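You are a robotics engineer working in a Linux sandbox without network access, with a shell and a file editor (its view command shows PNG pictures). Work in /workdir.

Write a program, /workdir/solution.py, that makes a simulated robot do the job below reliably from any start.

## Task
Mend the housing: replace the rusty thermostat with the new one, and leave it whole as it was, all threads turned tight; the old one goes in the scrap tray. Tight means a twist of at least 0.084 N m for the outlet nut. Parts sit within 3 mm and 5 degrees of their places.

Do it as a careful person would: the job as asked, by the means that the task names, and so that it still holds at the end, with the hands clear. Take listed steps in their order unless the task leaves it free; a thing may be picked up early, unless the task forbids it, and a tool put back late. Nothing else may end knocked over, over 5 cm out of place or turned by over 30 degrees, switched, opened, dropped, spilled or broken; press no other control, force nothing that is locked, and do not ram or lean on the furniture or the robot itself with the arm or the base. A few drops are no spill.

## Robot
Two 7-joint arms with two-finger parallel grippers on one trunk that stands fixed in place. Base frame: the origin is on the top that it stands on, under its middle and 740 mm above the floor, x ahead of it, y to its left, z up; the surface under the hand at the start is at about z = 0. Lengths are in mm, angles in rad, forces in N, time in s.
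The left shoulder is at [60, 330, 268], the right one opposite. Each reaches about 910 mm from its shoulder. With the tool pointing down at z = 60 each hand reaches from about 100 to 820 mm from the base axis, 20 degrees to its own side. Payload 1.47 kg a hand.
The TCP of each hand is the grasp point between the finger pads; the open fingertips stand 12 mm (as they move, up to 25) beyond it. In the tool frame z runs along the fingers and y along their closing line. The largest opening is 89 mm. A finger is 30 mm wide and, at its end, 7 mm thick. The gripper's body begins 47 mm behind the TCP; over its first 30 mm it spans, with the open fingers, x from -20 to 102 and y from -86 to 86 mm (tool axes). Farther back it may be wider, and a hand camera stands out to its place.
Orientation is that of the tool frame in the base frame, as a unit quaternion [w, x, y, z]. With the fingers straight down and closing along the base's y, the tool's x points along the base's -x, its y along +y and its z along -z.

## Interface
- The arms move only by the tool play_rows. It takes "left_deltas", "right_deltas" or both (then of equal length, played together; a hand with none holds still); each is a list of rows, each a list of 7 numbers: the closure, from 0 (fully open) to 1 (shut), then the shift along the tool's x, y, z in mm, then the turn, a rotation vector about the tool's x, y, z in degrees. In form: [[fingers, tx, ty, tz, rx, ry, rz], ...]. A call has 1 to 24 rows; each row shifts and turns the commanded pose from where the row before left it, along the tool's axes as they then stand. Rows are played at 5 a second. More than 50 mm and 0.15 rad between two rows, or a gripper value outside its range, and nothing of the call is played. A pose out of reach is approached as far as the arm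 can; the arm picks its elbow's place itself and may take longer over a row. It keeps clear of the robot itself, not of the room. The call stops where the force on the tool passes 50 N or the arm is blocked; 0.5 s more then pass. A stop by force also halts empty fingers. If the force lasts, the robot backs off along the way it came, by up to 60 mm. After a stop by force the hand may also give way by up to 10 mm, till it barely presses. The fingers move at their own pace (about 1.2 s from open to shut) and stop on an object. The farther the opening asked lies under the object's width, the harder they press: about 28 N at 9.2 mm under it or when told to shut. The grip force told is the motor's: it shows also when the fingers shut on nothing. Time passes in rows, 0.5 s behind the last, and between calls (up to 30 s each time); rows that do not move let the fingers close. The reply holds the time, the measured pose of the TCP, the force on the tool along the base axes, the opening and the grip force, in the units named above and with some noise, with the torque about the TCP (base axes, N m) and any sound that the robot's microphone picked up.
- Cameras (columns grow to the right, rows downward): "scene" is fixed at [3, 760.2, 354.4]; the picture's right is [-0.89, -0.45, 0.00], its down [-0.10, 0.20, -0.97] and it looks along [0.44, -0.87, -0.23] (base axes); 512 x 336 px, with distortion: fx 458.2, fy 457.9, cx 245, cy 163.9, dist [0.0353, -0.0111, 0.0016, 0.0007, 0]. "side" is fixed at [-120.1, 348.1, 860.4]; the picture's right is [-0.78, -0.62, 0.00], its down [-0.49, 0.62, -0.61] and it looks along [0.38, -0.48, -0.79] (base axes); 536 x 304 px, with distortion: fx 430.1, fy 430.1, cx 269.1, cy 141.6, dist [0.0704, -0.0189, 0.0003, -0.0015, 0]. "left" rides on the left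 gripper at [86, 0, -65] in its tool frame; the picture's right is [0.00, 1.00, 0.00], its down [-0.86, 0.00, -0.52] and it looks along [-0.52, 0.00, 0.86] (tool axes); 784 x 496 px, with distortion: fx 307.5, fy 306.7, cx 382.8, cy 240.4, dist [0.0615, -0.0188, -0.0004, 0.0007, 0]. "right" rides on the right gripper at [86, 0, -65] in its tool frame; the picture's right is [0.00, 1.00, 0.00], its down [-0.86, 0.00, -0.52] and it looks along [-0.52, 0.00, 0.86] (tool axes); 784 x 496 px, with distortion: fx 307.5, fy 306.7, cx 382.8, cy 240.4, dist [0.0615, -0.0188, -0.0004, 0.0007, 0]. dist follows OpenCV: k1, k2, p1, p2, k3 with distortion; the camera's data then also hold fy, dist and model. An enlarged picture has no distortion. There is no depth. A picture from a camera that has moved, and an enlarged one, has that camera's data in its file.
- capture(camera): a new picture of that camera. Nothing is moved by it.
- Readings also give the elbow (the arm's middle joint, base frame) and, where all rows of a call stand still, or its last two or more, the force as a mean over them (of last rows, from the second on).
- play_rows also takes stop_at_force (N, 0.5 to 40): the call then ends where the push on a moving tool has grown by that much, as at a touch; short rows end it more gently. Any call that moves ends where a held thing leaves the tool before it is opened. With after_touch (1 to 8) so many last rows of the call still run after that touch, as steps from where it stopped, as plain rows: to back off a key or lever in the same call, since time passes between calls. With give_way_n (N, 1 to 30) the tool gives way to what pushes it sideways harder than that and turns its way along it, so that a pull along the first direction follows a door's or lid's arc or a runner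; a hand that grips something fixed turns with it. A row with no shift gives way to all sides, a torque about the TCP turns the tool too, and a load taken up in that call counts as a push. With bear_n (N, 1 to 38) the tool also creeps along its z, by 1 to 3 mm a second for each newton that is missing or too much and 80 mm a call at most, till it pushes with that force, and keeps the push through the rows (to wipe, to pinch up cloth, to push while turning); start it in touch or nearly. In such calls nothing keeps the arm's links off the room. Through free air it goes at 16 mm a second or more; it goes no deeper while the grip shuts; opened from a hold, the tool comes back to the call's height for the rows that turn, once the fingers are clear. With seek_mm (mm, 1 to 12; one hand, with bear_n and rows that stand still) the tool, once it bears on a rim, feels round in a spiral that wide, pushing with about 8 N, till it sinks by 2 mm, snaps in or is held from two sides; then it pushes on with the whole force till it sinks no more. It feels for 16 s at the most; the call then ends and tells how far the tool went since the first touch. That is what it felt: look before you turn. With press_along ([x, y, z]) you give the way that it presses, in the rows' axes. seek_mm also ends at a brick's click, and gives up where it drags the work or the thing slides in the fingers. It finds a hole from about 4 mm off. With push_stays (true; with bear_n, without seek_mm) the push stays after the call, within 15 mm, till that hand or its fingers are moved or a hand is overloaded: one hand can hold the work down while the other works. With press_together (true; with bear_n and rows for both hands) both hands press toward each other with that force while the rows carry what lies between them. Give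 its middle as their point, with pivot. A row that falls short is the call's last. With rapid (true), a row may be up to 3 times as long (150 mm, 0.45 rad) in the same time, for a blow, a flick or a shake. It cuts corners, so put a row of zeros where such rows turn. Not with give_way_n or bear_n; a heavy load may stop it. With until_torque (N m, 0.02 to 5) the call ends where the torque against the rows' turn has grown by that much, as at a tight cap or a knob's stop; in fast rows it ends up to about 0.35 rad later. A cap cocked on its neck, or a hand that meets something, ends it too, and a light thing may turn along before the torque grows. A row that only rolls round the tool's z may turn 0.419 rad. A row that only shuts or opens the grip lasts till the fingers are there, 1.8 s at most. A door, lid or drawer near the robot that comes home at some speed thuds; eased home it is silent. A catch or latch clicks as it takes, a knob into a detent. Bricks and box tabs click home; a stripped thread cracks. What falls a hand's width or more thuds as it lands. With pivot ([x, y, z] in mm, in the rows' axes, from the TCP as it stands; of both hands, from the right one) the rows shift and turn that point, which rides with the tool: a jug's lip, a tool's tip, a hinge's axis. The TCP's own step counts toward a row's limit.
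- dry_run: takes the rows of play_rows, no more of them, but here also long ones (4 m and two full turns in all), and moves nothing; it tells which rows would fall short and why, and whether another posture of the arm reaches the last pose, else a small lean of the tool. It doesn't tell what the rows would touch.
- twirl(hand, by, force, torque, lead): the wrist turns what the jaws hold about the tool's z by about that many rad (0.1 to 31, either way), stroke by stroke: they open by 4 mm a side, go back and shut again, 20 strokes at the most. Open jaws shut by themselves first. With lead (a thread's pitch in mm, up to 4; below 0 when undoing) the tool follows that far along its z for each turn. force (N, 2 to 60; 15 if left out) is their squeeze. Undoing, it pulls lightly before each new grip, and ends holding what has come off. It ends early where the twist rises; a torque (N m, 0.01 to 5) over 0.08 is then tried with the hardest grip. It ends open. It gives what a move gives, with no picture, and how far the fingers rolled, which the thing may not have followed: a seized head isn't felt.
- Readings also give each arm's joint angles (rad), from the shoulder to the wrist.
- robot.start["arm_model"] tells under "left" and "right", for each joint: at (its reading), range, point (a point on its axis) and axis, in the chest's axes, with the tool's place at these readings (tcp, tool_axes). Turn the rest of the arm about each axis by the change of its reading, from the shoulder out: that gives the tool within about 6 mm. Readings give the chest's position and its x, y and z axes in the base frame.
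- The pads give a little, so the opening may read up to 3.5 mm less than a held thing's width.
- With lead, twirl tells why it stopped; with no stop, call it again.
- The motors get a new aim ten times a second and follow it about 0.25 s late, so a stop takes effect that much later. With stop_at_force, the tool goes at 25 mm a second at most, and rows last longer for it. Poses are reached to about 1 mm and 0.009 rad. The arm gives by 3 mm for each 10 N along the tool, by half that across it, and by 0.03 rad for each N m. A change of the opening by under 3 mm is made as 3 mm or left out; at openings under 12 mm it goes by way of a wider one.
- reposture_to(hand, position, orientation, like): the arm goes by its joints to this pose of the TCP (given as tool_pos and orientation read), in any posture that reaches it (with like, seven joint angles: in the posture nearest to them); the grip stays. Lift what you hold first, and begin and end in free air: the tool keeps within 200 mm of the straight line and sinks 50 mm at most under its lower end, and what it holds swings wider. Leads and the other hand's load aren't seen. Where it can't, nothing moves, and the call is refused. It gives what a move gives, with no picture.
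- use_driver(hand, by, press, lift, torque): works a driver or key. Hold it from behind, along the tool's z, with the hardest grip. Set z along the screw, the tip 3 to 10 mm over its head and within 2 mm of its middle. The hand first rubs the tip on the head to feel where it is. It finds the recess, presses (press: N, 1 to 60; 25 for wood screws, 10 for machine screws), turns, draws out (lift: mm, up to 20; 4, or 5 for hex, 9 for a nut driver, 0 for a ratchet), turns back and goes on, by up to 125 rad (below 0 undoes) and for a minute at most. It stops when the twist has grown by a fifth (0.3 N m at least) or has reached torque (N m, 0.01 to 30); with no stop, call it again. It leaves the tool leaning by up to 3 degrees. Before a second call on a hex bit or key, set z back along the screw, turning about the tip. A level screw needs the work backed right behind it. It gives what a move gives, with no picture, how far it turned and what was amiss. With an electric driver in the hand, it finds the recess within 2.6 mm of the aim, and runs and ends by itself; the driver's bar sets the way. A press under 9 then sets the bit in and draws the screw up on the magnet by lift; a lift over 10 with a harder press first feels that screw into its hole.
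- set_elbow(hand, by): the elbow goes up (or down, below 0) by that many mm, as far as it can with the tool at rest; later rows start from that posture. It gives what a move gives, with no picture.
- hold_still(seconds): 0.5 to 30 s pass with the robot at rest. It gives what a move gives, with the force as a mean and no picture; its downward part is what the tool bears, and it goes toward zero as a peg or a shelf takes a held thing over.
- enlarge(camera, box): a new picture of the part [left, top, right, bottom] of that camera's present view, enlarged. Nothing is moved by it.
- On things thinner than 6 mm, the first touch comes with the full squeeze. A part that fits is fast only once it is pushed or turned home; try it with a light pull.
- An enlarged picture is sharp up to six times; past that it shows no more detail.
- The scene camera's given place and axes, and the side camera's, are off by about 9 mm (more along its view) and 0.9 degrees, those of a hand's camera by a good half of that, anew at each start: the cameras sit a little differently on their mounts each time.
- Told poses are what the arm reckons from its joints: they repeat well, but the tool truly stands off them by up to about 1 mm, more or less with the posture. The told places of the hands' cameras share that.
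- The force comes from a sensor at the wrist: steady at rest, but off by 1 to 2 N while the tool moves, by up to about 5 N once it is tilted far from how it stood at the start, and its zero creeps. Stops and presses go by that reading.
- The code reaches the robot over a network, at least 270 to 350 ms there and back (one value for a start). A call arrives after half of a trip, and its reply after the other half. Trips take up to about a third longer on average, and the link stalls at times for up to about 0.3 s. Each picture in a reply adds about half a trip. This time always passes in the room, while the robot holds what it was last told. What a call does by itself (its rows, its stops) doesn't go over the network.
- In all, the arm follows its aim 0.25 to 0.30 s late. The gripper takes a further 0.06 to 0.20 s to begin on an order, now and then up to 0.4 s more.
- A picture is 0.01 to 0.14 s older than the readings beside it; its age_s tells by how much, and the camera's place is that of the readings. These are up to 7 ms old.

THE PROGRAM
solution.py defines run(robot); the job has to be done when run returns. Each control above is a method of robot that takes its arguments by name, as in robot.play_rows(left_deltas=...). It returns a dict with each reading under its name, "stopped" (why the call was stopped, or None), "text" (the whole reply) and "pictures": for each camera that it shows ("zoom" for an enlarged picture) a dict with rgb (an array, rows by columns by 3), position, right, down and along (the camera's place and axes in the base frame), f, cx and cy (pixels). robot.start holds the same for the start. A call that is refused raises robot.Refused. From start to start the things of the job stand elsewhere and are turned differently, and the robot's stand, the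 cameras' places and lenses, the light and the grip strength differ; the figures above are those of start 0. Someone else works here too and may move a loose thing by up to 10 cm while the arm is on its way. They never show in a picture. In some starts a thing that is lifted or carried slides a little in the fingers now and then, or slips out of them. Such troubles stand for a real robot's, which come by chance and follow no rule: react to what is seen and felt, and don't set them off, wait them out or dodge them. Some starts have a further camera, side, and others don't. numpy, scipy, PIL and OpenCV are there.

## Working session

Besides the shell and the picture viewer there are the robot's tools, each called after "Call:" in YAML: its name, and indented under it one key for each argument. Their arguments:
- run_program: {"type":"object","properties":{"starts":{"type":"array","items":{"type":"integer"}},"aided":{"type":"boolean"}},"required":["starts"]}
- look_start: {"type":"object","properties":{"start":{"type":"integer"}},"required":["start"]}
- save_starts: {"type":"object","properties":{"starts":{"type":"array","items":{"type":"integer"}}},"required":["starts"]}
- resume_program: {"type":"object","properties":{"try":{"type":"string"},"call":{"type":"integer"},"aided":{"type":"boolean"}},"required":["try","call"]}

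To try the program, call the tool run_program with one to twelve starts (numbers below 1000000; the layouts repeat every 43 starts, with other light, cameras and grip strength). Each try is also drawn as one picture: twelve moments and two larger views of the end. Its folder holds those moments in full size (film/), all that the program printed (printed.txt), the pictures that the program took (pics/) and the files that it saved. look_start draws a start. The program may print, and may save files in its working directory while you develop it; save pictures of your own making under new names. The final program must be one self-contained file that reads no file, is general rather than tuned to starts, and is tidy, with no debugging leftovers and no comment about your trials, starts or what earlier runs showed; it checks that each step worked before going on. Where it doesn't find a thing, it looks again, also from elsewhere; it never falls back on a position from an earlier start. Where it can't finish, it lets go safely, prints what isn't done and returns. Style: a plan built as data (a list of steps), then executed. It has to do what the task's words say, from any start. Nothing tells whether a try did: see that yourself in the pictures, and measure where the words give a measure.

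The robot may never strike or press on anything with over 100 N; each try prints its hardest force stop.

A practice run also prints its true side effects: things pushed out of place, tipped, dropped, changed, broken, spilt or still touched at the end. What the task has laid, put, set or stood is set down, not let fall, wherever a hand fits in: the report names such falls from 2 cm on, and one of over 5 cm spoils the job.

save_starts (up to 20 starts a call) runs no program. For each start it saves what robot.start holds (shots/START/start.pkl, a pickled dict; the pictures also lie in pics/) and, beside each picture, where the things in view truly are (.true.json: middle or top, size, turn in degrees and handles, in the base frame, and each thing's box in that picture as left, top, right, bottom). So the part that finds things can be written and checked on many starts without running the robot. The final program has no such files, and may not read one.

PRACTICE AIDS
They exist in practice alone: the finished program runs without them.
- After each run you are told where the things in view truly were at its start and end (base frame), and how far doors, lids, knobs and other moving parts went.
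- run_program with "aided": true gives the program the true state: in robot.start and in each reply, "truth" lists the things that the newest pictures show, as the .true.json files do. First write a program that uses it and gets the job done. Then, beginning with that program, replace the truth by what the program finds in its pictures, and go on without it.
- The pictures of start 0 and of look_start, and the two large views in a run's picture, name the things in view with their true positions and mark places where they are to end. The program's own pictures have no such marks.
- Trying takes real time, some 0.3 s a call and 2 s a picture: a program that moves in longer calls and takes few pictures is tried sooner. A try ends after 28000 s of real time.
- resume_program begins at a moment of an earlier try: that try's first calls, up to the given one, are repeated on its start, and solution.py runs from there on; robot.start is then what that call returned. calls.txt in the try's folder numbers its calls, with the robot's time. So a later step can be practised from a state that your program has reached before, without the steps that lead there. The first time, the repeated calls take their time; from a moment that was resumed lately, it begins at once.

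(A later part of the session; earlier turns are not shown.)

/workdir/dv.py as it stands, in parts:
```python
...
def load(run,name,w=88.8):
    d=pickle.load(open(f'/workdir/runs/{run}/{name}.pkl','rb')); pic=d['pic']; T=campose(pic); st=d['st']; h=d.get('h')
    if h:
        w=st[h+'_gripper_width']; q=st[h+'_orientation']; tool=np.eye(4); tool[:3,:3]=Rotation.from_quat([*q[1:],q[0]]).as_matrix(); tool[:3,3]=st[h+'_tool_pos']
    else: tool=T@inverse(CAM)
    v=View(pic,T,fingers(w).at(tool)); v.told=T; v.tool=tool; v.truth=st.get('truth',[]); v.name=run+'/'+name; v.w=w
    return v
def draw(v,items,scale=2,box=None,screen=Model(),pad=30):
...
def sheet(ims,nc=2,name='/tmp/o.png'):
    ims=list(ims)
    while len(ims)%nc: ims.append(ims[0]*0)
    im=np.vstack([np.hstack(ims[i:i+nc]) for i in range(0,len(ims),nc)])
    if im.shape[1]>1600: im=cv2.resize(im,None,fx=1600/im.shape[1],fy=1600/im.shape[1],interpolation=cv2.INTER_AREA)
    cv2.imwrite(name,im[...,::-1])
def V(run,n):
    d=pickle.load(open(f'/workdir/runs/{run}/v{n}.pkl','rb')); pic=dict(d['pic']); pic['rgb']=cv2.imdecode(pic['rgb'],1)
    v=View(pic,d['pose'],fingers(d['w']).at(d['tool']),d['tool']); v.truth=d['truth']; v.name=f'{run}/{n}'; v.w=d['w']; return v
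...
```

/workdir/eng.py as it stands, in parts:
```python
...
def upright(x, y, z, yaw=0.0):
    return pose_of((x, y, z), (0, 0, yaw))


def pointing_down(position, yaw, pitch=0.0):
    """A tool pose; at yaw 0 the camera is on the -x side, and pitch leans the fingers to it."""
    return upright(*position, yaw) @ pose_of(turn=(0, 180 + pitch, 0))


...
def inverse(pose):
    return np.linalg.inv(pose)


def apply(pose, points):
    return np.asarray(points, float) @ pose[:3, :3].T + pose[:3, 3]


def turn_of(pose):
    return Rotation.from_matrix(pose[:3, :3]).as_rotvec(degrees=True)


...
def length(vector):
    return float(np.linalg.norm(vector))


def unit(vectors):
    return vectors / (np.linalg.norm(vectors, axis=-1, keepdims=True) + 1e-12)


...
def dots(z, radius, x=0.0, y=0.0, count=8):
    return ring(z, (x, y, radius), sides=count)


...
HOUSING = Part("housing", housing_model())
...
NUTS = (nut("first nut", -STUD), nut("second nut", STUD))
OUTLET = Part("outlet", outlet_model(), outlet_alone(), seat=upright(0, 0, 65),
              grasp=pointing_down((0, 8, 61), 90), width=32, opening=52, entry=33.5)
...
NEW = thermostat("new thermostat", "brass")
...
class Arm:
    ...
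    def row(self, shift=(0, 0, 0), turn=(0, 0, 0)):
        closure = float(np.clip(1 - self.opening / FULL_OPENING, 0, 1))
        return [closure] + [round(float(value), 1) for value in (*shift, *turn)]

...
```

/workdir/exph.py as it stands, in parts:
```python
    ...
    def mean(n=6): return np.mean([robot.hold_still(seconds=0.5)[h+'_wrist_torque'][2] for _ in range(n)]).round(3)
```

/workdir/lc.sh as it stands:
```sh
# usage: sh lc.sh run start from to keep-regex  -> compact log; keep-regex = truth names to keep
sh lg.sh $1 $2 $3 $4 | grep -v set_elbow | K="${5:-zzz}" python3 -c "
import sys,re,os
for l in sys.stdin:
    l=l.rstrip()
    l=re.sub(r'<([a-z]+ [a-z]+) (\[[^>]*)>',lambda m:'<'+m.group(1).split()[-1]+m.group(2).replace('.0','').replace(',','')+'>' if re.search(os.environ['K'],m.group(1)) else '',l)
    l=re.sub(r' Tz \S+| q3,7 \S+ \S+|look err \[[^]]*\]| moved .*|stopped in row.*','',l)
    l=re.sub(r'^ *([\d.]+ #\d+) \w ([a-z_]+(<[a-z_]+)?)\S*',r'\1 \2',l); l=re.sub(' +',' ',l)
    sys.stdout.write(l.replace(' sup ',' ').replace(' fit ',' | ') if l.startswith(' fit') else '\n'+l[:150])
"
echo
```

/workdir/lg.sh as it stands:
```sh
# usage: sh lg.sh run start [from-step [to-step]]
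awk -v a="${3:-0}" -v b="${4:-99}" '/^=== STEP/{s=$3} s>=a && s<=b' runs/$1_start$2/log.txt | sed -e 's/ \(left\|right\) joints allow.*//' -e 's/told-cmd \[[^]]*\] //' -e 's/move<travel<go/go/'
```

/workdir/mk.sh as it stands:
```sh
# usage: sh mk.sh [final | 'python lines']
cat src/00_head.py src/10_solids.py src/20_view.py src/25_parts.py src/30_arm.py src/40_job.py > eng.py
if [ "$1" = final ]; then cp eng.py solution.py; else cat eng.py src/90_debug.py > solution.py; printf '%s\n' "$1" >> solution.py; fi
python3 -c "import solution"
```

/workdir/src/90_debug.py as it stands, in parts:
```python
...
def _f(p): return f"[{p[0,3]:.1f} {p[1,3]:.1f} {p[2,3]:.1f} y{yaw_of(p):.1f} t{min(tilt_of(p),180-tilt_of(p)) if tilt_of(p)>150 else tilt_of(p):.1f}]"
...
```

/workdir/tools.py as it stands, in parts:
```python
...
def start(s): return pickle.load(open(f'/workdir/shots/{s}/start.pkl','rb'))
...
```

```bash
cd /workdir && sh lc.sh 033 55 6 6 'outlet$' | head -60 | cut -c1-220; echo ------; grep -n "setback\|STEP\|SLIDE" runs/033_start73/log.txt | cut -c1-150;  echo; grep -n "setback\|STEP\|SLIDE" runs/033_start53/log.txt | cut -c1-150
```

```text
=== STEP 6 take off the outlet after call 80 t 261.8 cpu 26
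265.2 #81 go<locate [500.8 30.3 205.0 y-27.5 t0.0] F [-0.3, -0.1, -0.4] w 52.4
 #82 <outlet[501 46 102] 0 0>  | model [500.9 29.8 0.1 y-0.8 t0.1] 0.84 | outlet [500.9 29.8 64.9 y-0.8 t0.1] 0.77
274.4 #84 go<grasp [501.1 37.8 171.2 y89.1 t0.0] F [-0.1, -0.1, -0.7] w 52.4
 #85 <outlet[501 46 102] 0 0>  | model [500.7 29.9 -0.1 y-0.6 t0.0] 0.82 | outlet [500.7 30.0 64.8 y-0.8 t0.1] 0.78
276.4 #86 move<grasp [500.9 37.9 162.8 y89.2 t0.0] F [0.3, 0.3, -0.1] w 52.4
279.3 #87 feel<grasp [500.8 38.0 125.8 y89.2 t0.0] F [0.3, 0.0, -0.2] w 52.4
280.9 #88 grip<grasp [500.8 38.0 125.8 y89.2 t0.0] F [-0.1, 0.5, -0.5] w 32.0
282.4 #89 feel<lift [500.9 38.0 137.8 y89.2 t0.0] F [-0.1, 0.1, -2.1] w 32.0
 #91 <outlet[501 46 114] -1 0>  | model [500.7 29.9 0.0 y-0.7 t0.2] 0.83 | gasket [501.7 31.1 62.0 y-1.4 t0.1] 0.55
 #93 <outlet[501 46 114] -1 0>  | model [500.6 29.9 -0.0 y-0.7 t0.2] 0.85 | gasket [501.4 30.8 62.0 y-1.2 t0.1] 0.70
 #95 <outlet[501 46 114] -1 0>  | model [500.7 29.9 0.1 y-0.6 t0.1] 0.78 | gasket [501.0 30.4 62.0 y-1.0 t0.1] 0.87
312.8 #96 feel<lift [500.9 38.0 151.8 y89.2 t0.0] F [-0.1, 0.1, -2.4] w 32.0
 #98 <outlet[501 46 128] -1 0>  | model [500.6 29.7 0.2 y-0.7 t0.3] 0.83 | gasket [501.0 30.3 62.0 y-1.0 t0.3] 0.83
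324.0 #99 feel<lift [500.9 38.0 165.8 y89.2 t0.0] F [0.3, 0.2, -2.3] w 32.0
326.2 #100 go<set_down [496.6 -48.9 205.1 y137.8 t0.2] F [-0.1, 0.1, -0.2] w 0.0 
setback (take off the outlet): the outlet has slipped out of the fingers
327.7 #101 grip<free_hand [496.6 -48.9 205.1 y137.8 t0.2] F [0.1, 0.1, -0.2] w 11.9
329.4 #102 go<locate [500.6 29.8 205.0 y137.8 t0.0] F [0.1, -0.2, -0.2] w 11.9
 #103 <outlet[533 -200 26] 0 141>  | model [500.7 29.6 0.3 y-0.8 t0.1] 0.85
331.8 #104 go<locate [502.7 -54.3 205.0 y137.7 t0.1] F [0.2, 0.3, -0.2] w 11.9
 #105 <outlet[533 -200 26] 0 141>  | model [489.5 -154.0 0.1 y-99.7 t0.1] 0.08 | model [526.6 26.9 -0.6 y-134.4 t0.0] 0.29 | model [492.9 -152.6 0.6 y-105.0 t0.0] 0.08 | model [500.9 -47.5 0.1 y48.6 t0.0] 0.06
336.1 #106 go<locate [502.7 -54.3 300.0 y-148.0 t0.0] F [0.3, 0.0, -0.5] w 11.9
 #107 <outlet[533 -200 26] 0 141>  | model [514.6 -215.6 -0.9 y-53.6 t0.0] 0.28 | model [507.8 -197.4 -0.3 y-33.3 t0.2] 0.24 | model [514.9 -211.0 0.3 y-15.3 t0.2] 0.28 | model [509.3 -47.6 -0.1 y45.1 t0.0] 0.07
341.1 #108 go<locate [500.7 29.7 340.0 y109.3 t0.0] F [0.2, 0.1, -0.5] w 11.9
 #109 <outlet[533 -200 26] 0 141>  | model [665.4 273.5 0.5 y40.6 t0.0] 0.24 | model [652.1 267.1 2.8 y24.7 t0.1] 0.24 | model [525.6 263.0 1.0 y-22.1 t0.0] 0.18
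346.2 #110 go<locate [500.8 29.6 340.0 y-140.8 t0.0] F [0.1, 0.2, -0.2] w 11.9
 #111 <outlet[533 -200 26] 0 141>  | model [513.0 -209.9 0.8 y-39.8 t0.2] 0.35 | model [296.3 264.0 -0.3 y-21.5 t0.0] 0.18 | model [369.6 268.5 0.1 y33.8 t0.0] 0.20
351.6 #112 go<locate [500.8 29.7 340.0 y-30.8 t0.1] F [0.2, 0.2, -0.5] w 11.9
 #113 <outlet[533 -200 26] 0 141>  | model [538.3 -207.4 -0.3 y-54.9 t0.1] 0.26 | model [676.6 271.9 1.0 y31.8 t0.0] 0.24 | model [528.9 -199.4 -1.4 y-27.9 t0.1] 0.23
360.2 #115 go<locate [346.5 -96.3 340.0 y109.2 t0.0] F [0.3, 0.0, -0.2] w 11.9
 #116 <outlet[533 -200 26] 0 141>  | model [671.6 269.5 1.8 y36.9 t0.1] 0.27 | model [677.0 278.3 -4.3 y36.1 t0.1] 0.27 | model [395.4 255.9 0.4 y18.6 t0.0] 0.20
365.4 #117 go<locate [346.4 -96.3 340.0 y-140.8 t0.0] F [0.1, -0.1, -0.3] w 11.9
 #118 <outlet[533 -200 26] 0 141>  | model [524.9 -207.3 -0.3 y-42.1 t0.1] 0.22 | model [-108.1 92.7 1.7 y70.8 t0.0] 0.16 | model [588.7 -413.0 1.6 y146.2 t0.1] 0.22
370.5 #119 go<locate [346.5 -96.3 340.0 y-30.8 t0.0] F [0.0, 0.3, -0.1] w 11.9
 #121 <outlet[533 -200 26] 0 141>  | model [318.3 -402.5 2.8 y151.7 t0.1] 0.13 | model [239.1 -397.6 1.8 y-159.9 t0.0] 0.12 | model [174.8 -386.9 1.4 y-178.2 t0.0] 0.10
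setback (take off the outlet): the outlet is nowhere to be seen
374.5 #122 grip<free_hand [346.1 -96.4 340.4 y-30.8 t0.1] F [0.0, 0.0, -0.5] w 24.1
377.0 #123 go<locate [500.8 29.7 205.0 y-30.8 t0.0] F [0.2, 0.3, -0.9] w 24.1
 #124 <outlet[533 -200 26] 0 141>  | model [500.9 29.9 0.6 y-0.7 t0.3] 0.85
379.3 #125 go<locate [502.7 -54.4 205.0 y-30.8 t0.0] F [0.2, 0.3, -0.3] w 24.1
 #126 <outlet[533 -200 26] 0 141>  | model [509.3 -183.0 2.1 y-86.9 t0.0] 0.17 | model [511.4 -189.1 0.7 y-83.3 t0.1] 0.21 | model [509.1 -153.5 -1.2 y-127.2 t0.0] 0.14 | model [502.7 -46.9 0.1 y48.1 t0.0] 0.10
384.8 #127 go<locate [502.7 -54.3 300.0 y-148.1 t0.0] F [-0.2, 0.2, -0.2] w 24.1
 #128 <outlet[533 -200 26] 0 141>  | model [514.8 -215.4 -0.4 y-53.7 t0.1] 0.28 | model [506.7 -194.6 1.6 y-29.6 t0.1] 0.23 | model [512.1 -212.4 -0.9 y-4.4 t0.1] 0.26 | model [505.0 -47.4 -0.0 y47.2 t0.0] 0.05
389.7 #129 go<locate [500.9 30.0 340.0 y109.2 t0.0] F [0.2, 0.0, -0.4] w 24.1
 #130 <outlet[533 -200 26] 0 141>  | model [665.8 274.0 0.2 y40.4 t0.0] 0.27 | model [652.9 266.5 3.0 y26.7 t0.0] 0.21 | model [682.4 294.5 -2.2 y76.8 t0.0] 0.16
394.9 #131 go<locate [500.8 29.9 340.0 y-140.8 t0.0] F [0.3, -0.1, 0.0] w 24.1
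 #132 <outlet[533 -200 26] 0 141>  | model [513.2 -210.4 1.6 y-40.7 t0.1] 0.36 | model [518.9 -206.7 -3.1 y-28.3 t0.1] 0.35 | model [294.7 264.9 1.0 y-23.3 t0.0] 0.23
400.1 #133 go<locate [500.8 29.9 340.0 y-30.7 t0.0] F [0.3, 0.1, -0.4] w 24.1
 #134 <outlet[533 -200 26] 0 141>  | model [538.3 -205.7 -1.4 y-56.2 t0.0] 0.29 | model [677.2 272.3 0.8 y32.2 t0.0] 0.24 | model [545.4 -236.1 1.7 y27.1 t0.1] 0.19
408.8 #136 go<locate [346.5 -96.1 340.0 y109.3 t0.1] F [0.4, 0.2, -0.3] w 24.1
 #137 <outlet[533 -200 26] 0 141>  | model [672.7 271.5 -0.4 y36.2 t0.0] 0.27 | model [651.9 258.2 0.1 y17.3 t0.0] 0.21 | model [682.2 288.0 -1.9 y62.2 t0.0] 0.16
413.9 #138 go<locate [346.6 -96.0 340.0 y-140.8 t0.0] F [0.1, 0.2, -0.1] w 24.1
 #139 <outlet[533 -200 26] 0 141>  | model [534.5 -206.0 -0.4 y-14.8 t0.1] 0.26 | model [-109.2 96.2 3.3 y67.7 t0.0] 0.12 | model [-68.7 -61.2 0.4 y-157.6 t0.1] 0.24
419.1 #140 go<locate [346.6 -96.1 340.0 y-30.7 t0.0] F [0.1, 0.0, 0.1] w 24.1
 #142 <outlet[533 -200 26] 0 141>  | model [523.9 -192.5 -2.4 y-12.0 t0.1] 0.37 | model [313.7 -402.2 1.9 y146.9 t0.1] 0.12 | model [406.7 -402.1 0.1 y162.8 t0.0] 0.20
setback (take off the outlet): the outlet is nowhere to be seen
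422.8 #143 grip<free_hand [346.6 -96.1 340.2 y-30.6 t0.2] F [0.2, 0.1, -0.3] w 36.0
425.3 #144 go<locate [500.9 30.0 205.0 y-30.6 t0.0] F [0.2, 0.3, -0.2] w 36.0
------
1:=== STEP 0 find the housing after call 0 t 0.0 cpu 1
24:=== STEP 1 choose the arm after call 4 t 8.0 cpu 6
27:=== STEP 2 calibrate the hand camera after call 5 t 12.8 cpu 6
72:=== STEP 3 find the new thermostat and stand it up after call 13 t 36.8 cpu 16
82:=== STEP 4 take off the first nut after call 15 t 42.7 cpu 18
139:=== STEP 5 take off the second nut after call 47 t 148.8 cpu 20
195:=== STEP 6 take off the outlet after call 79 t 253.9 cpu 21
247:=== STEP 7 take off the gasket after call 115 t 366.5 cpu 24
277:=== STEP 8 put the rusty thermostat in the scrap tray after call 136 t 409.1 cpu 25
312:=== STEP 9 seat the new thermostat after call 160 t 455.0 cpu 26
334:SLIDE new thermostat [ 0.16  0.5  -5.6 ] [0.25 0.07 1.05]
351:=== STEP 10 put the gasket back after call 180 t 489.8 cpu 29
369:setback (put the gasket back): the gasket has slipped out of the fingers
389:setback (put the gasket back): the gasket is not where it was
404:setback (put the gasket back): the gasket is not where it was
419:setback (put the gasket back): the gasket is not where it was
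434:setback (put the gasket back): the gasket is not where it was
450:setback (put the gasket back): the gasket is not where it was
466:setback (put the gasket back): the gasket is not where it was
482:setback (put the gasket back): the gasket is not where it was
483:=== STEP 15 take the hand away after call 259 t 640.0 cpu 35

1:=== STEP 0 find the housing after call 0 t 0.0 cpu 1
32:=== STEP 1 choose the arm after call 5 t 10.8 cpu 9
35:=== STEP 2 calibrate the hand camera after call 6 t 18.1 cpu 9
84:=== STEP 3 find the new thermostat and stand it up after call 15 t 44.5 cpu 20
94:=== STEP 4 take off the first nut after call 17 t 50.6 cpu 22
150:=== STEP 5 take off the second nut after call 47 t 151.2 cpu 24
207:=== STEP 6 take off the outlet after call 78 t 254.4 cpu 25
252:=== STEP 7 take off the gasket after call 109 t 347.1 cpu 28
281:=== STEP 8 put the rusty thermostat in the scrap tray after call 128 t 385.0 cpu 29
316:=== STEP 9 seat the new thermostat after call 151 t 428.9 cpu 30
329:setback (seat the new thermostat): the new thermostat is not where it was
372:=== STEP 10 put the gasket back after call 180 t 480.9 cpu 35
405:=== STEP 11 put the outlet back after call 200 t 517.0 cpu 36
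422:setback (put the outlet back): the outlet has slipped out of the fingers
469:setback (put the outlet back): the outlet is nowhere to be seen
517:setback (put the outlet back): the outlet is nowhere to be seen
565:setback (put the outlet back): the outlet is nowhere to be seen
613:setback (put the outlet back): the outlet is nowhere to be seen
661:setback (put the outlet back): the outlet is nowhere to be seen
709:setback (put the outlet back): the outlet is nowhere to be seen
757:setback (put the outlet back): the outlet is nowhere to be seen
758:=== STEP 15 take the hand away after call 357 t 890.0 cpu 75Traceback (most recent call last):
  File "<string>", line 8, in <module>
    sys.stdout.write(l.replace(' sup ',' ').replace(' fit ',' | ') if l.startswith(' fit') else '\n'+l[:150])
    ~~~~~~~~~~~~~~~~^^^^^^^^^^^^^^^^^^^^^^^^^^^^^^^^^^^^^^^^^^^^^^^^^^^^^^^^^^^^^^^^^^^^^^^^^^^^^^^^^^^^^^^^^
BrokenPipeError: [Errno 32] Broken pipe
```

```bash
cd /workdir && sh lc.sh 033 73 10 10 'gasket$' 2>/dev/null | head -22 | cut -c1-220; echo ------; sh lc.sh 033 53 11 11 'outlet$' 2>/dev/null | head -22 | cut -c1-260; echo; grep -h "slipped\|SLIDE" -H runs/0*/log.txt | cut -c1-140; cat dv.py
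```

```text
=== STEP 10 put the gasket back after call 180 t 489.8 cpu 29
492.9 #181 go<locate [185.2 -120.7 205.0 y89.5 t0.1] F [0.3, 0.3, 0.7] w 33.3
 #182 <gasket[196 -118 2] 104 0>  | model [184.8 -120.7 -0.6 y103.7 t0.0] 0.85 | model [237.5 -144.8 1.3 y-123.1 t0.1] 0.14 | model [196.2 -77.5 -0.4 y-42.5 t0.0] 0.16
497.3 #183 go<grasp [234.3 -108.5 117.0 y13.7 t0.0] F [0.2, 0.4, 0.7] w 33.3
500.3 #184 feel<travel [234.3 -108.6 67.0 y13.7 t0.0] F [0.3, 0.2, 0.6] w 33.3
 #185 <gasket[196 -118 2] 104 0>  | gasket [185.3 -120.2 0.3 y103.6 t0.0] 0.74
502.2 #186 move<grasp [234.8 -108.1 59.1 y13.6 t0.0] F [0.0, 0.2, 0.6] w 33.3
505.4 #187 feel<grasp [234.9 -108.1 24.8 y13.6 t0.0] F [0.1, 0.6, 1.5] w 33.3 
506.6 #188 move<grasp [234.9 -108.1 23.8 y13.6 t0.0] F [-0.1, 0.9, 3.1] w 33.3
508.3 #189 grip<grasp [234.9 -108.1 23.8 y13.6 t0.0] F [-0.2, 1.0, 3.9] w 23.9
 #190 <gasket[196 -119 2] 104 0>  | gasket [185.1 -120.5 0.2 y103.3 t0.0] 0.71
510.6 #191 feel<lift [234.9 -108.1 38.8 y13.6 t0.0] F [0.1, 0.2, 0.3] w 23.9
512.5 #192 go<insert [234.5 -107.5 199.4 y14.0 t0.1] F [0.4, 0.2, 0.8] w 0.0 
setback (put the gasket back): the gasket has slipped out of the fingers
514.0 #193 grip<free_hand [234.5 -107.5 199.4 y14.0 t0.1] F [0.2, 0.3, 0.5] w 12.0
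516.1 #194 go<locate [230.3 50.3 205.0 y14.0 t0.0] F [0.0, 0.2, 0.5] w 12.0
 #195 <gasket[273 -100 14] 96 16>  | model [230.5 49.7 0.1 y-90.3 t0.1] 0.89
519.4 #196 go<locate [184.7 -119.5 205.0 y14.1 t0.0] F [0.3, 0.4, 0.3] w 32.8
 #197 <gasket[273 -100 14] 96 16>  | model [262.7 -100.9 0.8 y95.1 t0.0] 0.53 | model [314.5 -85.4 3.1 y-30.2 t0.0] 0.40 | model [307.7 -117.5 1.8 y-147.0 t0.1] 0.29 | model [192.1 -118.6 0.2 y103.1 t0.0] 0.04
524.0 #198 go<locate [184.6 -119.5 300.0 y105.5 t0.1] F [0.1, 0.2, 0.4] w 32.8
 #199 <gasket[273 -100 14] 96 16>  | model [262.1 -101.6 1.6 y96.3 t0.1] 0.68 | model [304.0 -84.6 1.1 y-31.9 t0.0] 0.36 | model [284.6 -94.8 2.8 y-147.8 t0.0] 0.26
------

=== STEP 11 put the outlet back after call 200 t 517.0 cpu 36
519.9 #201 go<locate [500.9 -149.7 205.0 y-90.4 t0.0] F [-0.2, -0.2, 0.7] w 52.0
 #202 <outlet[485 -154 37] 105 0>  | model [500.9 -149.6 -0.2 y104.9 t0.1] 0.91 | model [504.2 -164.6 -1.3 y12.2 t0.1] 0.16 | model [493.6 -151.0 -1.0 y-83.9 t0.1] 0.36
524.6 #203 go<grasp [493.2 -151.7 156.0 y-165.1 t0.0] F [-0.2, -0.8, 0.8] w 52.0
527.6 #204 feel<travel [493.2 -151.6 106.0 y-165.1 t0.0] F [-0.1, -0.6, 0.6] w 52.0
 #205 <outlet[485 -154 37] 105 0>  | outlet [500.6 -149.9 0.2 y104.9 t0.1] 0.96
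529.4 #206 move<grasp [492.8 -151.9 98.0 y-165.1 t0.0] F [-0.2, -0.6, 0.9] w 52.0
532.3 #207 feel<grasp [492.8 -151.9 61.0 y-165.1 t0.0] F [-0.5, -0.8, 0.7] w 52.0
534.0 #208 grip<grasp [492.8 -151.9 61.0 y-165.1 t0.0] F [-0.4, -0.2, 0.4] w 32.0
 #209 <outlet[485 -154 37] 105 0>  | outlet [500.9 -149.9 0.1 y104.7 t0.0] 0.95
536.4 #210 feel<lift [492.8 -151.9 76.0 y-165.1 t0.0] F [-0.3, -0.8, -1.4] w 32.0
538.5 #211 go<insert [492.0 -119.2 203.7 y177.0 t0.7] F [-0.4, -0.8, 0.8] w 0.0 
setback (put the outlet back): the outlet has slipped out of the fingers
540.1 #212 grip<free_hand [492.0 -119.2 203.7 y177.0 t0.7] F [-0.1, -0.9, 0.6] w 12.0
542.2 #213 go<locate [500.2 30.3 205.0 y177.0 t0.0] F [-0.4, -0.4, 0.4] w 12.0
 #214 <outlet[487 -152 38] 105 51>  | model [500.2 30.0 0.2 y-0.3 t0.1] 0.96
545.7 #215 go<locate [500.3 -119.7 205.0 y176.8 t0.0] F [0.0, -0.3, 0.3] w 52.0
 #216 <outlet[487 -152 38] 105 51>  | model [507.3 -146.5 0.7 y105.3 t0.1] 0.24 | model [505.9 -133.1 -0.2 y-139.8 t0.1] 0.14 | model [510.6 -159.8 -1.3 y-10.2 t0.1] 0.14 | model [496.6 -121.1 0.1 y94.2 t0.0] 0.13
549.0 #217 go<locate [500.4 -119.7 300.0 y-154.5 t0.0] F [-0.3, -0.4, 0.5] w 52.0
 #218 <outlet[487 -152 38] 105 51>  | model [515.2 -143.5 1.9 y104.2 t0.0] 0.36 | model [518.8 -159.5 -1.9 y-2.8 t0.1] 0.19 | model [505.3 -134.4 -1.0 y-133.9 t0.0] 0.15 | model [489.7 -123.6 0.1 y84.4 t0.0] 0.14
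553.9 #219 go<locate [500.2 30.0 340.0 y109.3 t0.1] F [-0.2, -0.8, 0.6] w 52.0

runs/021_start17/log.txt:SLIDE outlet [-0.08 -2.26 -0.59] [-3.03  0.04  0.05]
runs/021_start29/log.txt:SLIDE gasket [ 0.04  0.94 -1.85] [-2.41  0.05 -0.04]
runs/021_start29/log.txt:SLIDE gasket [-0.02  0.32 -2.63] [-2.63 -0.05 -0.1 ]
runs/021_start29/log.txt:SLIDE outlet [ -0.03  -2.92 -15.19] [ 0.16 -0.15  0.12]
runs/021_start7/log.txt:SLIDE rusty thermostat [ 0.18  0.06 -6.64] [-0.01  0.46  0.22]
runs/021_start7/log.txt:setback (seat the new thermostat): the new thermostat has slipped out of the fingers
runs/021_start7/log.txt:setback (seat the new thermostat): the fallen new thermostat has slipped out of the fingers
runs/021_start7/log.txt:SLIDE outlet [ 0.07 -2.79 -0.68] [-3.93 -0.18 -0.41]
runs/033_start20/log.txt:SLIDE first nut [ 0.18  0.06 -2.39] [-0.32  0.35 -0.17]
runs/033_start50/log.txt:setback (take off the first nut): the first nut has slipped out of the fingers
runs/033_start50/log.txt:SLIDE gasket [ 0.24  1.16 -2.87] [-4.56 -0.06 -0.33]
runs/033_start50/log.txt:SLIDE rusty thermostat [ 0.12  0.01 10.17] [-0.33  0.65  0.11]
runs/033_start50/log.txt:SLIDE rusty thermostat [  0.24   0.02 -10.17] [ 0.17 -0.4   0.29]
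runs/033_start53/log.txt:setback (put the outlet back): the outlet has slipped out of the fingers
runs/033_start55/log.txt:setback (take off the outlet): the outlet has slipped out of the fingers
runs/033_start73/log.txt:SLIDE new thermostat [ 0.16  0.5  -5.6 ] [0.25 0.07 1.05]
runs/033_start73/log.txt:setback (put the gasket back): the gasket has slipped out of the fingers
from eng import *
import pickle
def campose(pic):
    T=np.eye(4); R=np.c_[pic['right'],pic['down'],pic['along']]; u,s,vt=np.linalg.svd(R); T[:3,:3]=u@vt; T[:3,3]=pic['position']; return T
CAM=np.eye(4); CAM[:3,:3]=np.c_[[0,1,0],[-.8565,0,-.5162],[-.5162,0,.8565]]; CAM[:3,3]=[86,0,-65]
def load(run,name,w=88.8):
    d=pickle.load(open(f'/workdir/runs/{run}/{name}.pkl','rb')); pic=d['pic']; T=campose(pic); st=d['st']; h=d.get('h')
    if h:
        w=st[h+'_gripper_width']; q=st[h+'_orientation']; tool=np.eye(4); tool[:3,:3]=Rotation.from_quat([*q[1:],q[0]]).as_matrix(); tool[:3,3]=st[h+'_tool_pos']
    else: tool=T@inverse(CAM)
    v=View(pic,T,fingers(w).at(tool)); v.told=T; v.tool=tool; v.truth=st.get('truth',[]); v.name=run+'/'+name; v.w=w
    return v
def draw(v,items,scale=2,box=None,screen=Model(),pad=30):
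    L=[Lines(v,m,p,2,screen) for m,p in items]
    px=np.concatenate([l.pixels for l in L])
    if box is None:
        if len(px)==0: box=[0,0,784,496]
        else:
            lo=np.maximum(px.min(0)-pad,0).astype(int); hi=np.minimum(px.max(0)+pad,v.size).astype(int); box=[*lo,*hi]
    x0,y0,x1,y1=box; scale=min(784/(x1-x0),600/(y1-y0))
    im=(255*(v.rgb[y0:y1,x0:x1]/255.)**0.75).astype(np.uint8)
    im=cv2.resize(im,None,fx=scale,fy=scale,interpolation=cv2.INTER_CUBIC)
    for l in L:
        if not len(l.pixels): continue
        o,c=l.matches()
        for p,oo,cc in zip(l.pixels,o,c):
            q=((p-[x0,y0]+0.5)*scale-0.5)*16
            cv2.circle(im,(int(q[0]),int(q[1])),16,(0,255,0) if cc>0.5 and abs(oo)<0.8 else (255,0,0),-1,cv2.LINE_AA,4)
    out=np.zeros((600,784,3),np.uint8); im=im[:600,:784]; out[:im.shape[0],:im.shape[1]]=im
    cv2.putText(out,getattr(v,'name',''),(5,18),0,0.6,(255,255,0),1)
    return out
def sheet(ims,nc=2,name='/tmp/o.png'):
    ims=list(ims)
    while len(ims)%nc: ims.append(ims[0]*0)
    im=np.vstack([np.hstack(ims[i:i+nc]) for i in range(0,len(ims),nc)])
    if im.shape[1]>1600: im=cv2.resize(im,None,fx=1600/im.shape[1],fy=1600/im.shape[1],interpolation=cv2.INTER_AREA)
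    cv2.imwrite(name,im[...,::-1])
def V(run,n):
    d=pickle.load(open(f'/workdir/runs/{run}/v{n}.pkl','rb')); pic=dict(d['pic']); pic['rgb']=cv2.imdecode(pic['rgb'],1)
    v=View(pic,d['pose'],fingers(d['w']).at(d['tool']),d['tool']); v.truth=d['truth']; v.name=f'{run}/{n}'; v.w=d['w']; return v
def F(run): return pickle.load(open(f'/workdir/runs/{run}/fits.pkl','rb'))
def f(p): return f"[{p[0,3]:.1f} {p[1,3]:.1f} {p[2,3]:.1f} y{yaw_of(p):.1f} t{tilt_of(p):.1f}]"
np.set_printoptions(suppress=True, precision=2, linewidth=200)
```

```bash
cd /workdir && cat > t20.py <<'E'
from dv import *
ims=[]
for r,n in (('033_start55',111),('033_start53',216),('033_start73',197),('033_start50',140)):
    v=V(r,n); ims.append(draw(v,[(HOUSING.model,upright(5000,0,0))]))
sheet(ims)
d=pickle.load(open('shots/0/start.pkl','rb'))
m=d['arm_model']['right']
for k,v in m.items(): print(k,v)
E
python3 t20.py; cat > x3.py <<'E'
def _EXPERIMENT(job):
    arm = job.arm; out = sys.__stdout__
    print(_f(arm.pose), arm.side, file=out)
    for goals in ([pointing_down((450, -100, 200), 180)], [pointing_down((450, -100, 200), 180), pointing_down((900, -100, 200), 180)], [pointing_down((293, -80, 200), -142, 39), pointing_down((293, -80, 60), -142, 39)]):
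        rows, now = [], arm.command
        for g in goals:
            c = inverse(now) @ g; rows.append(arm.row(c[:3, 3], turn_of(c))); now = g
        rep = arm.robot._r.dry_run(**{arm.side + '_deltas': rows})
        print({k: v for k, v in rep.items() if not k.startswith(('left_', 'right_', 'chest'))}, file=out)
_RESUME=('/workdir/runs/021_start27/state9.pkl', 9)
E
sh mk.sh "$(cat x3.py)"
```

```text
at [1.02852, -0.43476, -0.36757, 2.07363, -0.15254, 1.47829, -2.43421]
range [[-3.05433, 3.05433], [-2.02458, 2.05949], [-3.05433, 3.05433], [-0.05236, 3.15905], [-3.05433, 3.05433], [-1.65806, 3.10669], [-3.05433, 3.05433]]
point [[60.0, -330.0, 0.0], [60.0, -330.0, 0.0], [-3.7, -435.7, 265.8], [35.4, -407.4, 286.4], [307.8, -190.2, 330.9], [307.8, -190.2, 330.9], [365.6, -140.9, 233.9]]
axis [[0.0, 0.0, 1.0], [-0.8566, 0.516, 0.0], [-0.2173, -0.3607, 0.907], [-0.6311, 0.7608, 0.1514], [0.7572, 0.6466, -0.0928], [-0.6494, 0.7604, 0.0001], [-0.0004, -0.0002, -1.0]]
slides [False, False, False, False, False, False, False]
tcp [365.5, -141.0, 84.1]
tool_axes [[-1.0, 0.0006, 0.0004], [0.0006, 1.0, -0.0002], [-0.0004, -0.0002, -1.0]]
```

View /tmp/o.png

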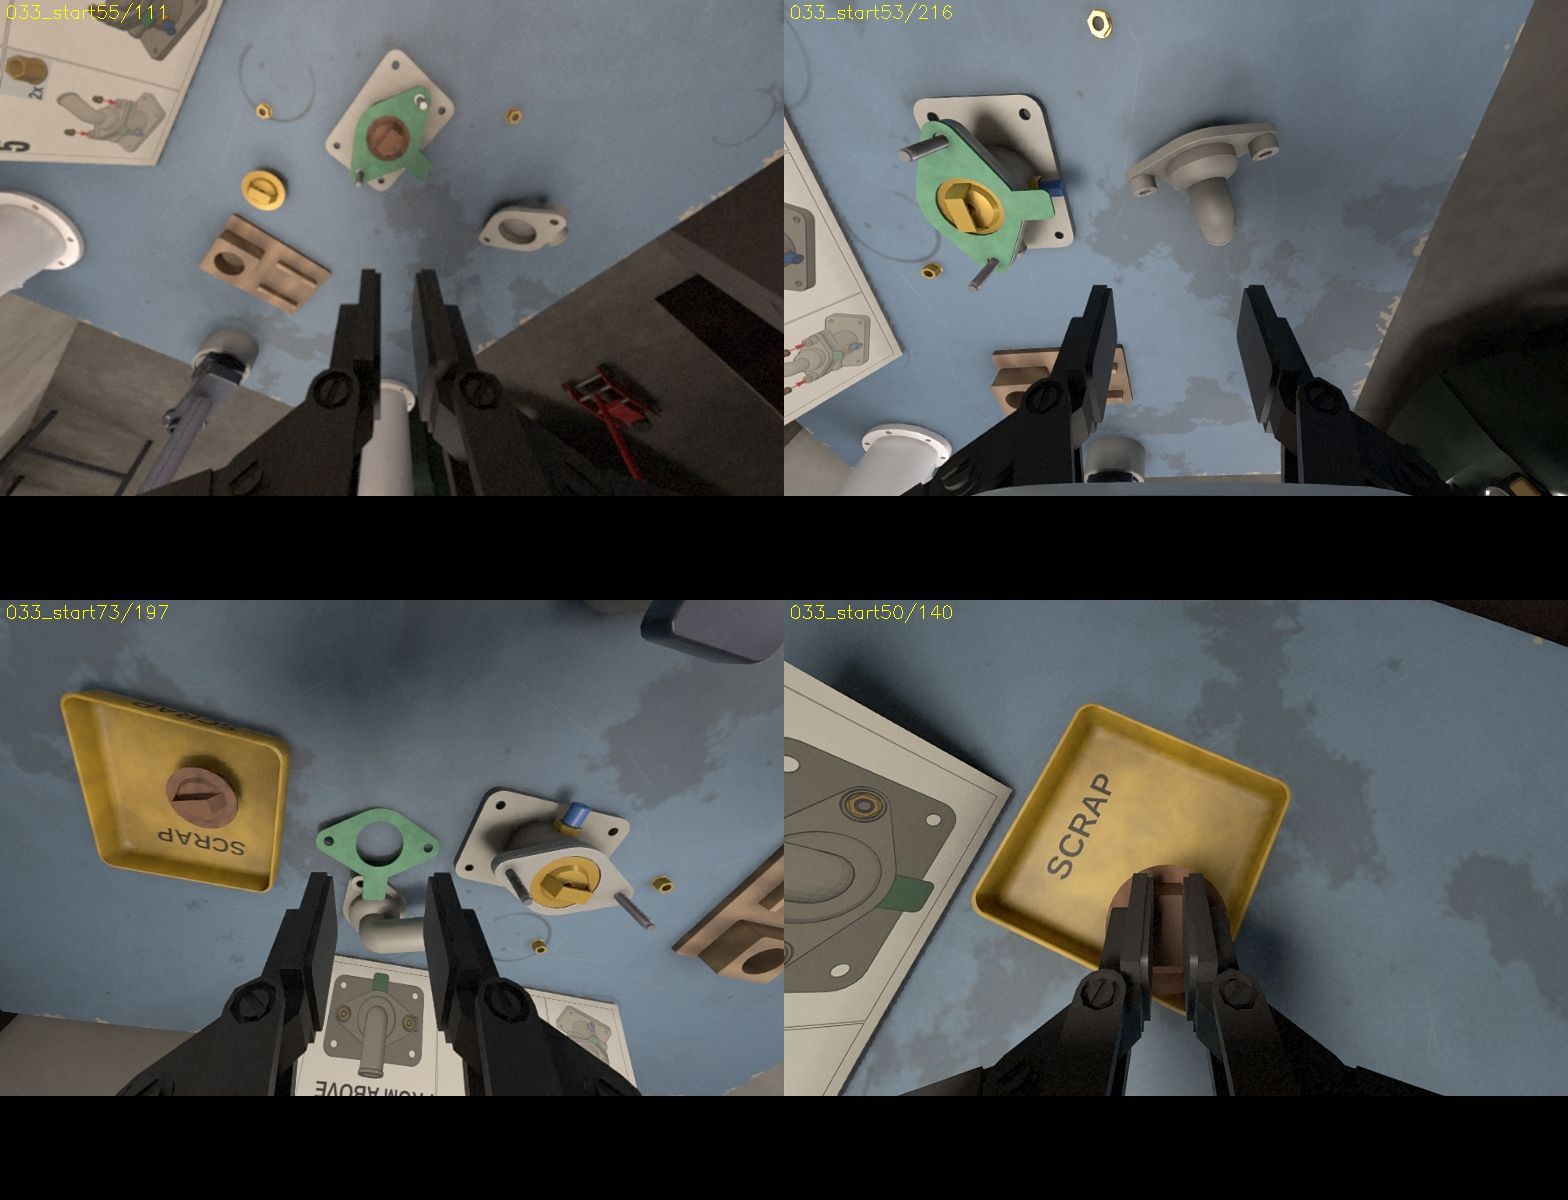

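Call:
resume_program:
  try: "021_start27"
  call: 135
  aided: true

```text
start 27: the program ran to its end; ended at 369 s after 3 calls; force stops 0; side effects: none; picture: runs/034_start27/film.png
truly, at the start (base frame, mm): new thermostat middle [270.0, 205.0, 21.0], turned -133.0 degrees; outlet gasket middle [450.0, 18.0, 64.0], turned 0.0 degrees; water outlet middle [450.0, 46.0, 102.0], turned 0.0 degrees; outlet nut middle [401.0, 30.0, 90.0], turned 0.0 degrees; outlet nut middle [499.0, 30.0, 90.0], turned 0.0 degrees; scrap tray top [770.0, 60.0, 4.0], turned 0.0 degrees; thermostat leaflet middle [564.0, 272.0, 133.0], turned -7.0 degrees; thermostat housing middle [450.0, 26.0, 49.0], turned 0.0 degrees; spares board middle [160.0, 40.0, 17.0], turned 0.0 degrees
truly, at the end (base frame, mm): new thermostat middle [270.0, 205.0, 21.0], turned -133.0 degrees; outlet gasket middle [469.0, -156.0, 2.0], turned -30.0 degrees; water outlet middle [305.0, -99.0, 37.0], turned 106.0 degrees; outlet nut middle [300.0, 20.0, 5.0], turned -120.0 degrees; outlet nut middle [324.0, 114.0, 5.0], turned -133.0 degrees; rusty thermostat middle [735.0, 25.0, 25.0], turned 28.0 degrees; scrap tray top [770.0, 60.0, 4.0], turned 0.0 degrees; scrap tray middle [770.0, 60.0, 15.0], turned 0.0 degrees; thermostat leaflet middle [564.0, 272.0, 133.0], turned -7.0 degrees; thermostat housing middle [450.0, 26.0, 49.0], turned 0.0 degrees
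[122.0, 103.0, 73.0], 'yaw': 106.0, 'tilt': 0, 'foot_top_z': [0.0, 73.0]}, {'name': 'outlet nut', 'centre': [300.0, 20.0, 5.0], 'size': [13.0, 15.0, 10.0], 'yaw': -120.0, 'tilt': 0, 'foot_top_z': [0.0, 10.0]}, {'name': 'outlet nut', 'centre': [324.0, 114.0, 5.0], 'size': [13.0, 15.0, 10.0], 'yaw': -133.0, 'tilt': 0, 'foot_top_z': [0.0, 10.0]}, {'name': 'rusty thermostat', 'centre': [735.0, 25.0, 25.0], 'size': [54.0, 54.0, 42.0], 'yaw': 28.0, 'tilt': 0, 'foot_top_z': [4.0, 46.0]}, {'name': 'scrap tray', 'top': [770.0, 60.0, 4.0], 'size': [136.0, 136.0], 'yaw': 0.0}, {'name': 'scrap tray', 'centre': [770.0, 60.0, 15.0], 'size': [150.0, 150.0, 30.0], 'yaw': 0.0, 'tilt': 0, 'foot_top_z': [0.0, 30.0]}, {'name': 'thermostat leaflet', 'centre': [564.0, 272.0, 133.0], 'size': [420.0, 193.0, 265.0], 'yaw': -7.0, 'tilt': 0, 'foot_top_z': [0.0, 265.0]}, {'name': 'thermostat housing', 'centre': [450.0, 26.0, 49.0], 'size': [140.0, 108.0, 98.0], 'yaw': 0.0, 'tilt': 0, 'foot_top_z': [0.0, 99.0]}], 'pictures': {}}
{'stopped': None, 'text': 'every row is in reach', 'every row is in reach': '', 'truth': [{'name': 'new thermostat', 'centre': [270.0, 205.0, 21.0], 'size': [54.0, 54.0, 42.0], 'yaw': -133.0, 'tilt': 0, 'foot_top_z': [0.0, 42.0]}, {'name': 'outlet gasket', 'centre': [469.0, -156.0, 2.0], 'size': [122.0, 96.0, 3.0], 'yaw': -30.0, 'tilt': 0, 'foot_top_z': [0.0, 3.0]}, {'name': 'water outlet', 'centre': [305.0, -99.0, 37.0], 'size': [122.0, 103.0, 73.0], 'yaw': 106.0, 'tilt': 0, 'foot_top_z': [0.0, 73.0]}, {'name': 'outlet nut', 'centre': [300.0, 20.0, 5.0], 'size': [13.0, 15.0, 10.0], 'yaw': -120.0, 'tilt': 0, 'foot_top_z': [0.0, 10.0]}, {'name': 'outlet nut', 'centre': [324.0, 114.0, 5.0], 'size': [13.0, 15.0, 10.0], 'yaw': -133.0, 'tilt': 0, 'foot_top_z': [0.0, 10.0]}, {'name':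 'rusty thermostat', 'centre': [735.0, 25.0, 25.0], 'size': [54.0, 54.0, 42.0], 'yaw': 28.0, 'tilt': 0, 'foot_top_z': [4.0, 46.0]}, {'name': 'scrap tray', 'top': [770.0, 60.0, 4.0], 'size': [136.0, 136.0], 'yaw': 0.0}, {'name': 'scrap tray', 'centre': [770.0, 60.0, 15.0], 'size': [150.0, 150.0, 30.0], 'yaw': 0.0, 'tilt': 0, 'foot_top_z': [0.0, 30.0]}, {'name': 'thermostat leaflet', 'centre': [564.0, 272.0, 133.0], 'size': [420.0, 193.0, 265.0], 'yaw': -7.0, 'tilt': 0, 'foot_top_z': [0.0, 265.0]}, {'name': 'thermostat housing', 'centre': [450.0, 26.0, 49.0], 'size': [140.0, 108.0, 98.0], 'yaw': 0.0, 'tilt': 0, 'foot_top_z': [0.0, 99.0]}], 'pictures': {}}
END 0.0 135 pics 0 cpu 0.77930725
```

```bash
cd /workdir && cat > t21.py <<'E'
from dv import *
from scipy.spatial import ConvexHull
for part,com in ((OUTLET,None),(NEW,None),(NUTS[0],None)):
    m=part.model; P=m.edges[:,:3]
    if part is NEW: P=np.r_[P,dots(0,14.3,count=32)]
    lo,hi=P.min(0),P.max(0); X=np.random.default_rng(0).uniform(lo,hi,(40000,3))
    ins=np.zeros(len(X),bool)
    for pl in m.solids: ins|=((X@pl[:,:3].T+pl[:,3]).max(1)<0)
    com=X[ins].mean(0); print(part.name,'com',com,lo,hi)
    # rests = local minima of com height over directions
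    N=np.random.default_rng(1).normal(size=(3000,3)); N=unit(N); H=P[ConvexHull(P).vertices]-com
    for it in range(300):
        T=unit(N+np.random.normal(size=N.shape)*0.02*(1 if it<200 else 0.2)); b=(T@H.T).max(1)<(N@H.T).max(1); N[b]=T[b]
    out=[]
    for n in N:
        for o in out:
            if o[0]@n>0.97: o[1]+=1;break
        else: out.append([n,1])
    for n,c in sorted(out,key=lambda o:-o[1])[:12]: print('  down',n,'tilt',round(math.degrees(math.acos(-n[2]))),'share',c/30,'h',round((H@n).max(),1))
S=np.array([60,-330,268.])
for p in (pointing_down((604.8,-76.2,172.7),-171.2,-26.2),pointing_down((604.8,-76.2,172.7),-171.2,26.2),pointing_down((831.4,21.4,158.9),-155.6,42),pointing_down((831.4,21.4,158.9),-155.6,-42)):
    d=apply(p,(0,0,-247))-S; a=d@p[:3,2]; b=length(d-a*p[:3,2]); print(math.hypot(a,b-76), length(apply(p,(0,0,-225))-S))
E
python3 t21.py; grep -h "short by" runs/021_*/log.txt runs/033_*/log.txt | grep -v set_elbow | sed -e 's/told-cmd.*approached as far as the arm can//' | cut -c1-200 | awk '!s[$5$6$7]++' | head -20
```

```text
outlet com [-0.18 10.22 25.64] [-60.9 -35.9   0. ] [60.9  67.43 73.09]
  down [-0.  0. -1.] tilt 0 share 22.433333333333334 h 25.7
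  down [-0.33 -0.8   0.5 ] tilt 120 share 15.133333333333333 h 30.3
  down [ 0.33 -0.8   0.5 ] tilt 120 share 14.2 h 30.4
  down [-0.15  0.78 -0.61] tilt 52 share 11.833333333333334 h 36.1
  down [ 0.57 -0.32  0.76] tilt 139 share 8.766666666666667 h 33.1
  down [-0.59 -0.23  0.77] tilt 141 share 7.7 h 33.0
  down [ 0.33  0.75 -0.57] tilt 55 share 6.033333333333333 h 36.5
  down [0.85 0.5  0.13] tilt 97 share 2.2 h 46.3
  down [-0.75  0.65 -0.12] tilt 83 share 1.8666666666666667 h 45.0
  down [-0.46 -0.58  0.67] tilt 132 share 1.5333333333333334 h 31.9
  down [-0.4   0.74 -0.54] tilt 57 share 1.5 h 36.4
  down [0.82 0.2  0.53] tilt 122 share 1.1 h 43.8
new thermostat com [ 0.14 -0.01 19.16] [-27. -27.   0.] [27.  27.  42.2]
  down [ 0.  -0.6  0.8] tilt 143 share 12.0 h 22.0
  down [-0.   0.6  0.8] tilt 143 share 10.733333333333333 h 22.1
  down [ 0. -0. -1.] tilt 0 share 10.666666666666666 h 19.2
  down [ 0.18  0.87 -0.46] tilt 62 share 5.366666666666666 h 21.5
  down [ 0.87  0.18 -0.46] tilt 62 share 5.266666666666667 h 21.4
  down [ 0.74 -0.49 -0.46] tilt 62 share 5.233333333333333 h 21.4
  down [-0.87 -0.17 -0.46] tilt 62 share 4.966666666666667 h 21.7
  down [ 0.17 -0.87 -0.46] tilt 62 share 4.966666666666667 h 21.5
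  down [-0.82  0.34 -0.46] tilt 62 share 4.833333333333333 h 21.7
  down [0.75 0.   0.67] tilt 132 share 4.0 h 24.9
  down [-0. -0.  1.] tilt 180 share 3.6666666666666665 h 23.0
  down [-0.62  0.63 -0.46] tilt 62 share 3.566666666666667 h 21.6
first nut com [ 0.04 -0.01  4.95] [-8.3 -8.3  0. ] [ 8.3  8.3 10.3]
  down [ 0. -0. -1.] tilt 0 share 24.966666666666665 h 5.0
  down [0. 0. 1.] tilt 180 share 18.466666666666665 h 5.4
  down [0.98 0.   0.19] tilt 101 share 9.166666666666666 h 7.3
  down [-0.52 -0.84  0.18] tilt 100 share 9.033333333333333 h 7.4
  down [ 0.46 -0.87  0.17] tilt 100 share 8.466666666666667 h 7.4
  down [0.49 0.85 0.19] tilt 101 share 8.4 h 7.4
  down [-0.98 -0.12  0.16] tilt 99 share 8.0 h 7.6
  down [-0.49  0.85  0.19] tilt 101 share 7.8 h 7.4
  down [0.88 0.47 0.09] tilt 95 share 1.1 h 7.8
  down [-0.03 -1.    0.09] tilt 95 share 0.9666666666666667 h 7.9
  down [0.03 1.   0.09] tilt 95 share 0.7666666666666667 h 7.9
  down [ 0.95 -0.29  0.11] tilt 96 share 0.7333333333333333 h 7.7
657.1890494804941 705.0739543976772
438.496297266116 517.4649828375394
626.3581219773988 699.5307596229617
964.6372108399363 999.9113890378972
  73.8 #26 r feel<travel<go<set_down<stand_up [293.6 -80.1 80.4 y-141.9 t141.0] : row 2 (row 2: the arm would meet the robot's body; short by 8.0 mm and 
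  75.6 #28 r move<set_down<stand_up       [293.4 -80.3 78.0 y-141.5 t141.1] : row 1 (row 1: the arm would meet the robot's body; short by 23.0 mm and
  97.3 #38 r move<travel<go<locate<recover [450.2 30.3 205.0 y-171.0 t0.0] : row 2 (row 2: the arm is stretched; short by 25.0 mm and 0.0 rad)
 100.5 #40 r feel<free_hand<recover       [604.8 -76.2 176.7 y-171.2 t26.2] : row 4 (row 4: the arm is stretched; short by 4.0 mm and 0.0 rad)
 135.0 #56 r move<travel<go<grasp<stand_up<recover [605.6 -74.6 131.6 y-172.3 t25.0] : row 7 (row 7: the arm is stretched; short by 1.0 mm and 0.087 rad)
 168.8 #71 r move<travel<go<set_down<stand_up<recover [281.8 -168.7 130.5 y171.2 t141.0] : row 17 (row 17: the arm would meet the robot's body; short by 25.0 mm a
 423.9 #154 r move<travel<go<locate<recover [548.8 30.1 205.0 y-155.9 t0.0] : row 10 (row 10: joint 6, 7 at its end (1 is at the shoulder); short by 
 434.3 #162 r move<travel<go<locate<recover [548.8 30.0 205.0 y-155.6 t0.0] : row 2 (row 2: joint 6, 7 at its end (1 is at the shoulder); short by 37
 441.2 #168 r move<withdraw                [526.9 0.6 260.0 y-155.7 t5.9] : row 1 (row 1: joint 6, 7 at its end (1 is at the shoulder); short by 19
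```

```bash
cd /workdir && cp -r src src_033 && cat ed.py && grep -c reposture runs/021_*/log.txt runs/033_*/log.txt | tr '\n' ' ' && cat > t20.py <<'E'
from dv import *
ims=[]
for r,n,box in (('033_start55',111,[450,170,600,285]),('033_start55',105,None),('033_start31',19,[280,130,500,300]),('033_start31',27,[280,200,520,400])):
    v=V(r,n); ims.append(draw(v,[(HOUSING.model,upright(5000,0,0))],box=box))
sheet(ims)
E
python3 t20.py
```

```text
def sub(path, a, b, n=1):
    path='/workdir/src/'+{'H':'00_head.py','S':'10_solids.py','V':'20_view.py','P':'25_parts.py','A':'30_arm.py','J':'40_job.py','D':'90_debug.py'}.get(path,path)
    s=open(path).read(); assert s.count(a)>=1, 'missing: '+a; assert n!=1 or s.count(a)==1, 'many: '+a
    open(path,'w').write(s.replace(a,b))
def between(path, a, b, new):
    path='/workdir/src/'+{'H':'00_head.py','S':'10_solids.py','V':'20_view.py','P':'25_parts.py','A':'30_arm.py','J':'40_job.py','D':'90_debug.py'}.get(path,path)
    s=open(path).read(); assert s.count(a)==1, 'start: '+a; i=s.index(a); j=s.index(b,i+len(a)) if b else len(s)
    open(path,'w').write(s[:i]+new+s[j:])
runs/021_start14/log.txt:0 runs/021_start16/log.txt:0 runs/021_start17/log.txt:0 runs/021_start20/log.txt:0 runs/021_start22/log.txt:0 runs/021_start27/log.txt:0 runs/021_start28/log.txt:0 runs/021_start29/log.txt:0 runs/021_start31/log.txt:0 runs/021_start32/log.txt:0 runs/021_start48/log.txt:0 runs/021_start7/log.txt:1 runs/033_start16/log.txt:0 runs/033_start20/log.txt:0 runs/033_start22/log.txt:0 runs/033_start31/log.txt:0 runs/033_start50/log.txt:0 runs/033_start53/log.txt:0 runs/033_start55/log.txt:0 runs/033_start61/log.txt:0 runs/033_start64/log.txt:0 runs/033_start67/log.txt:0 runs/033_start69/log.txt:0 runs/033_start73/log.txt:0 
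```

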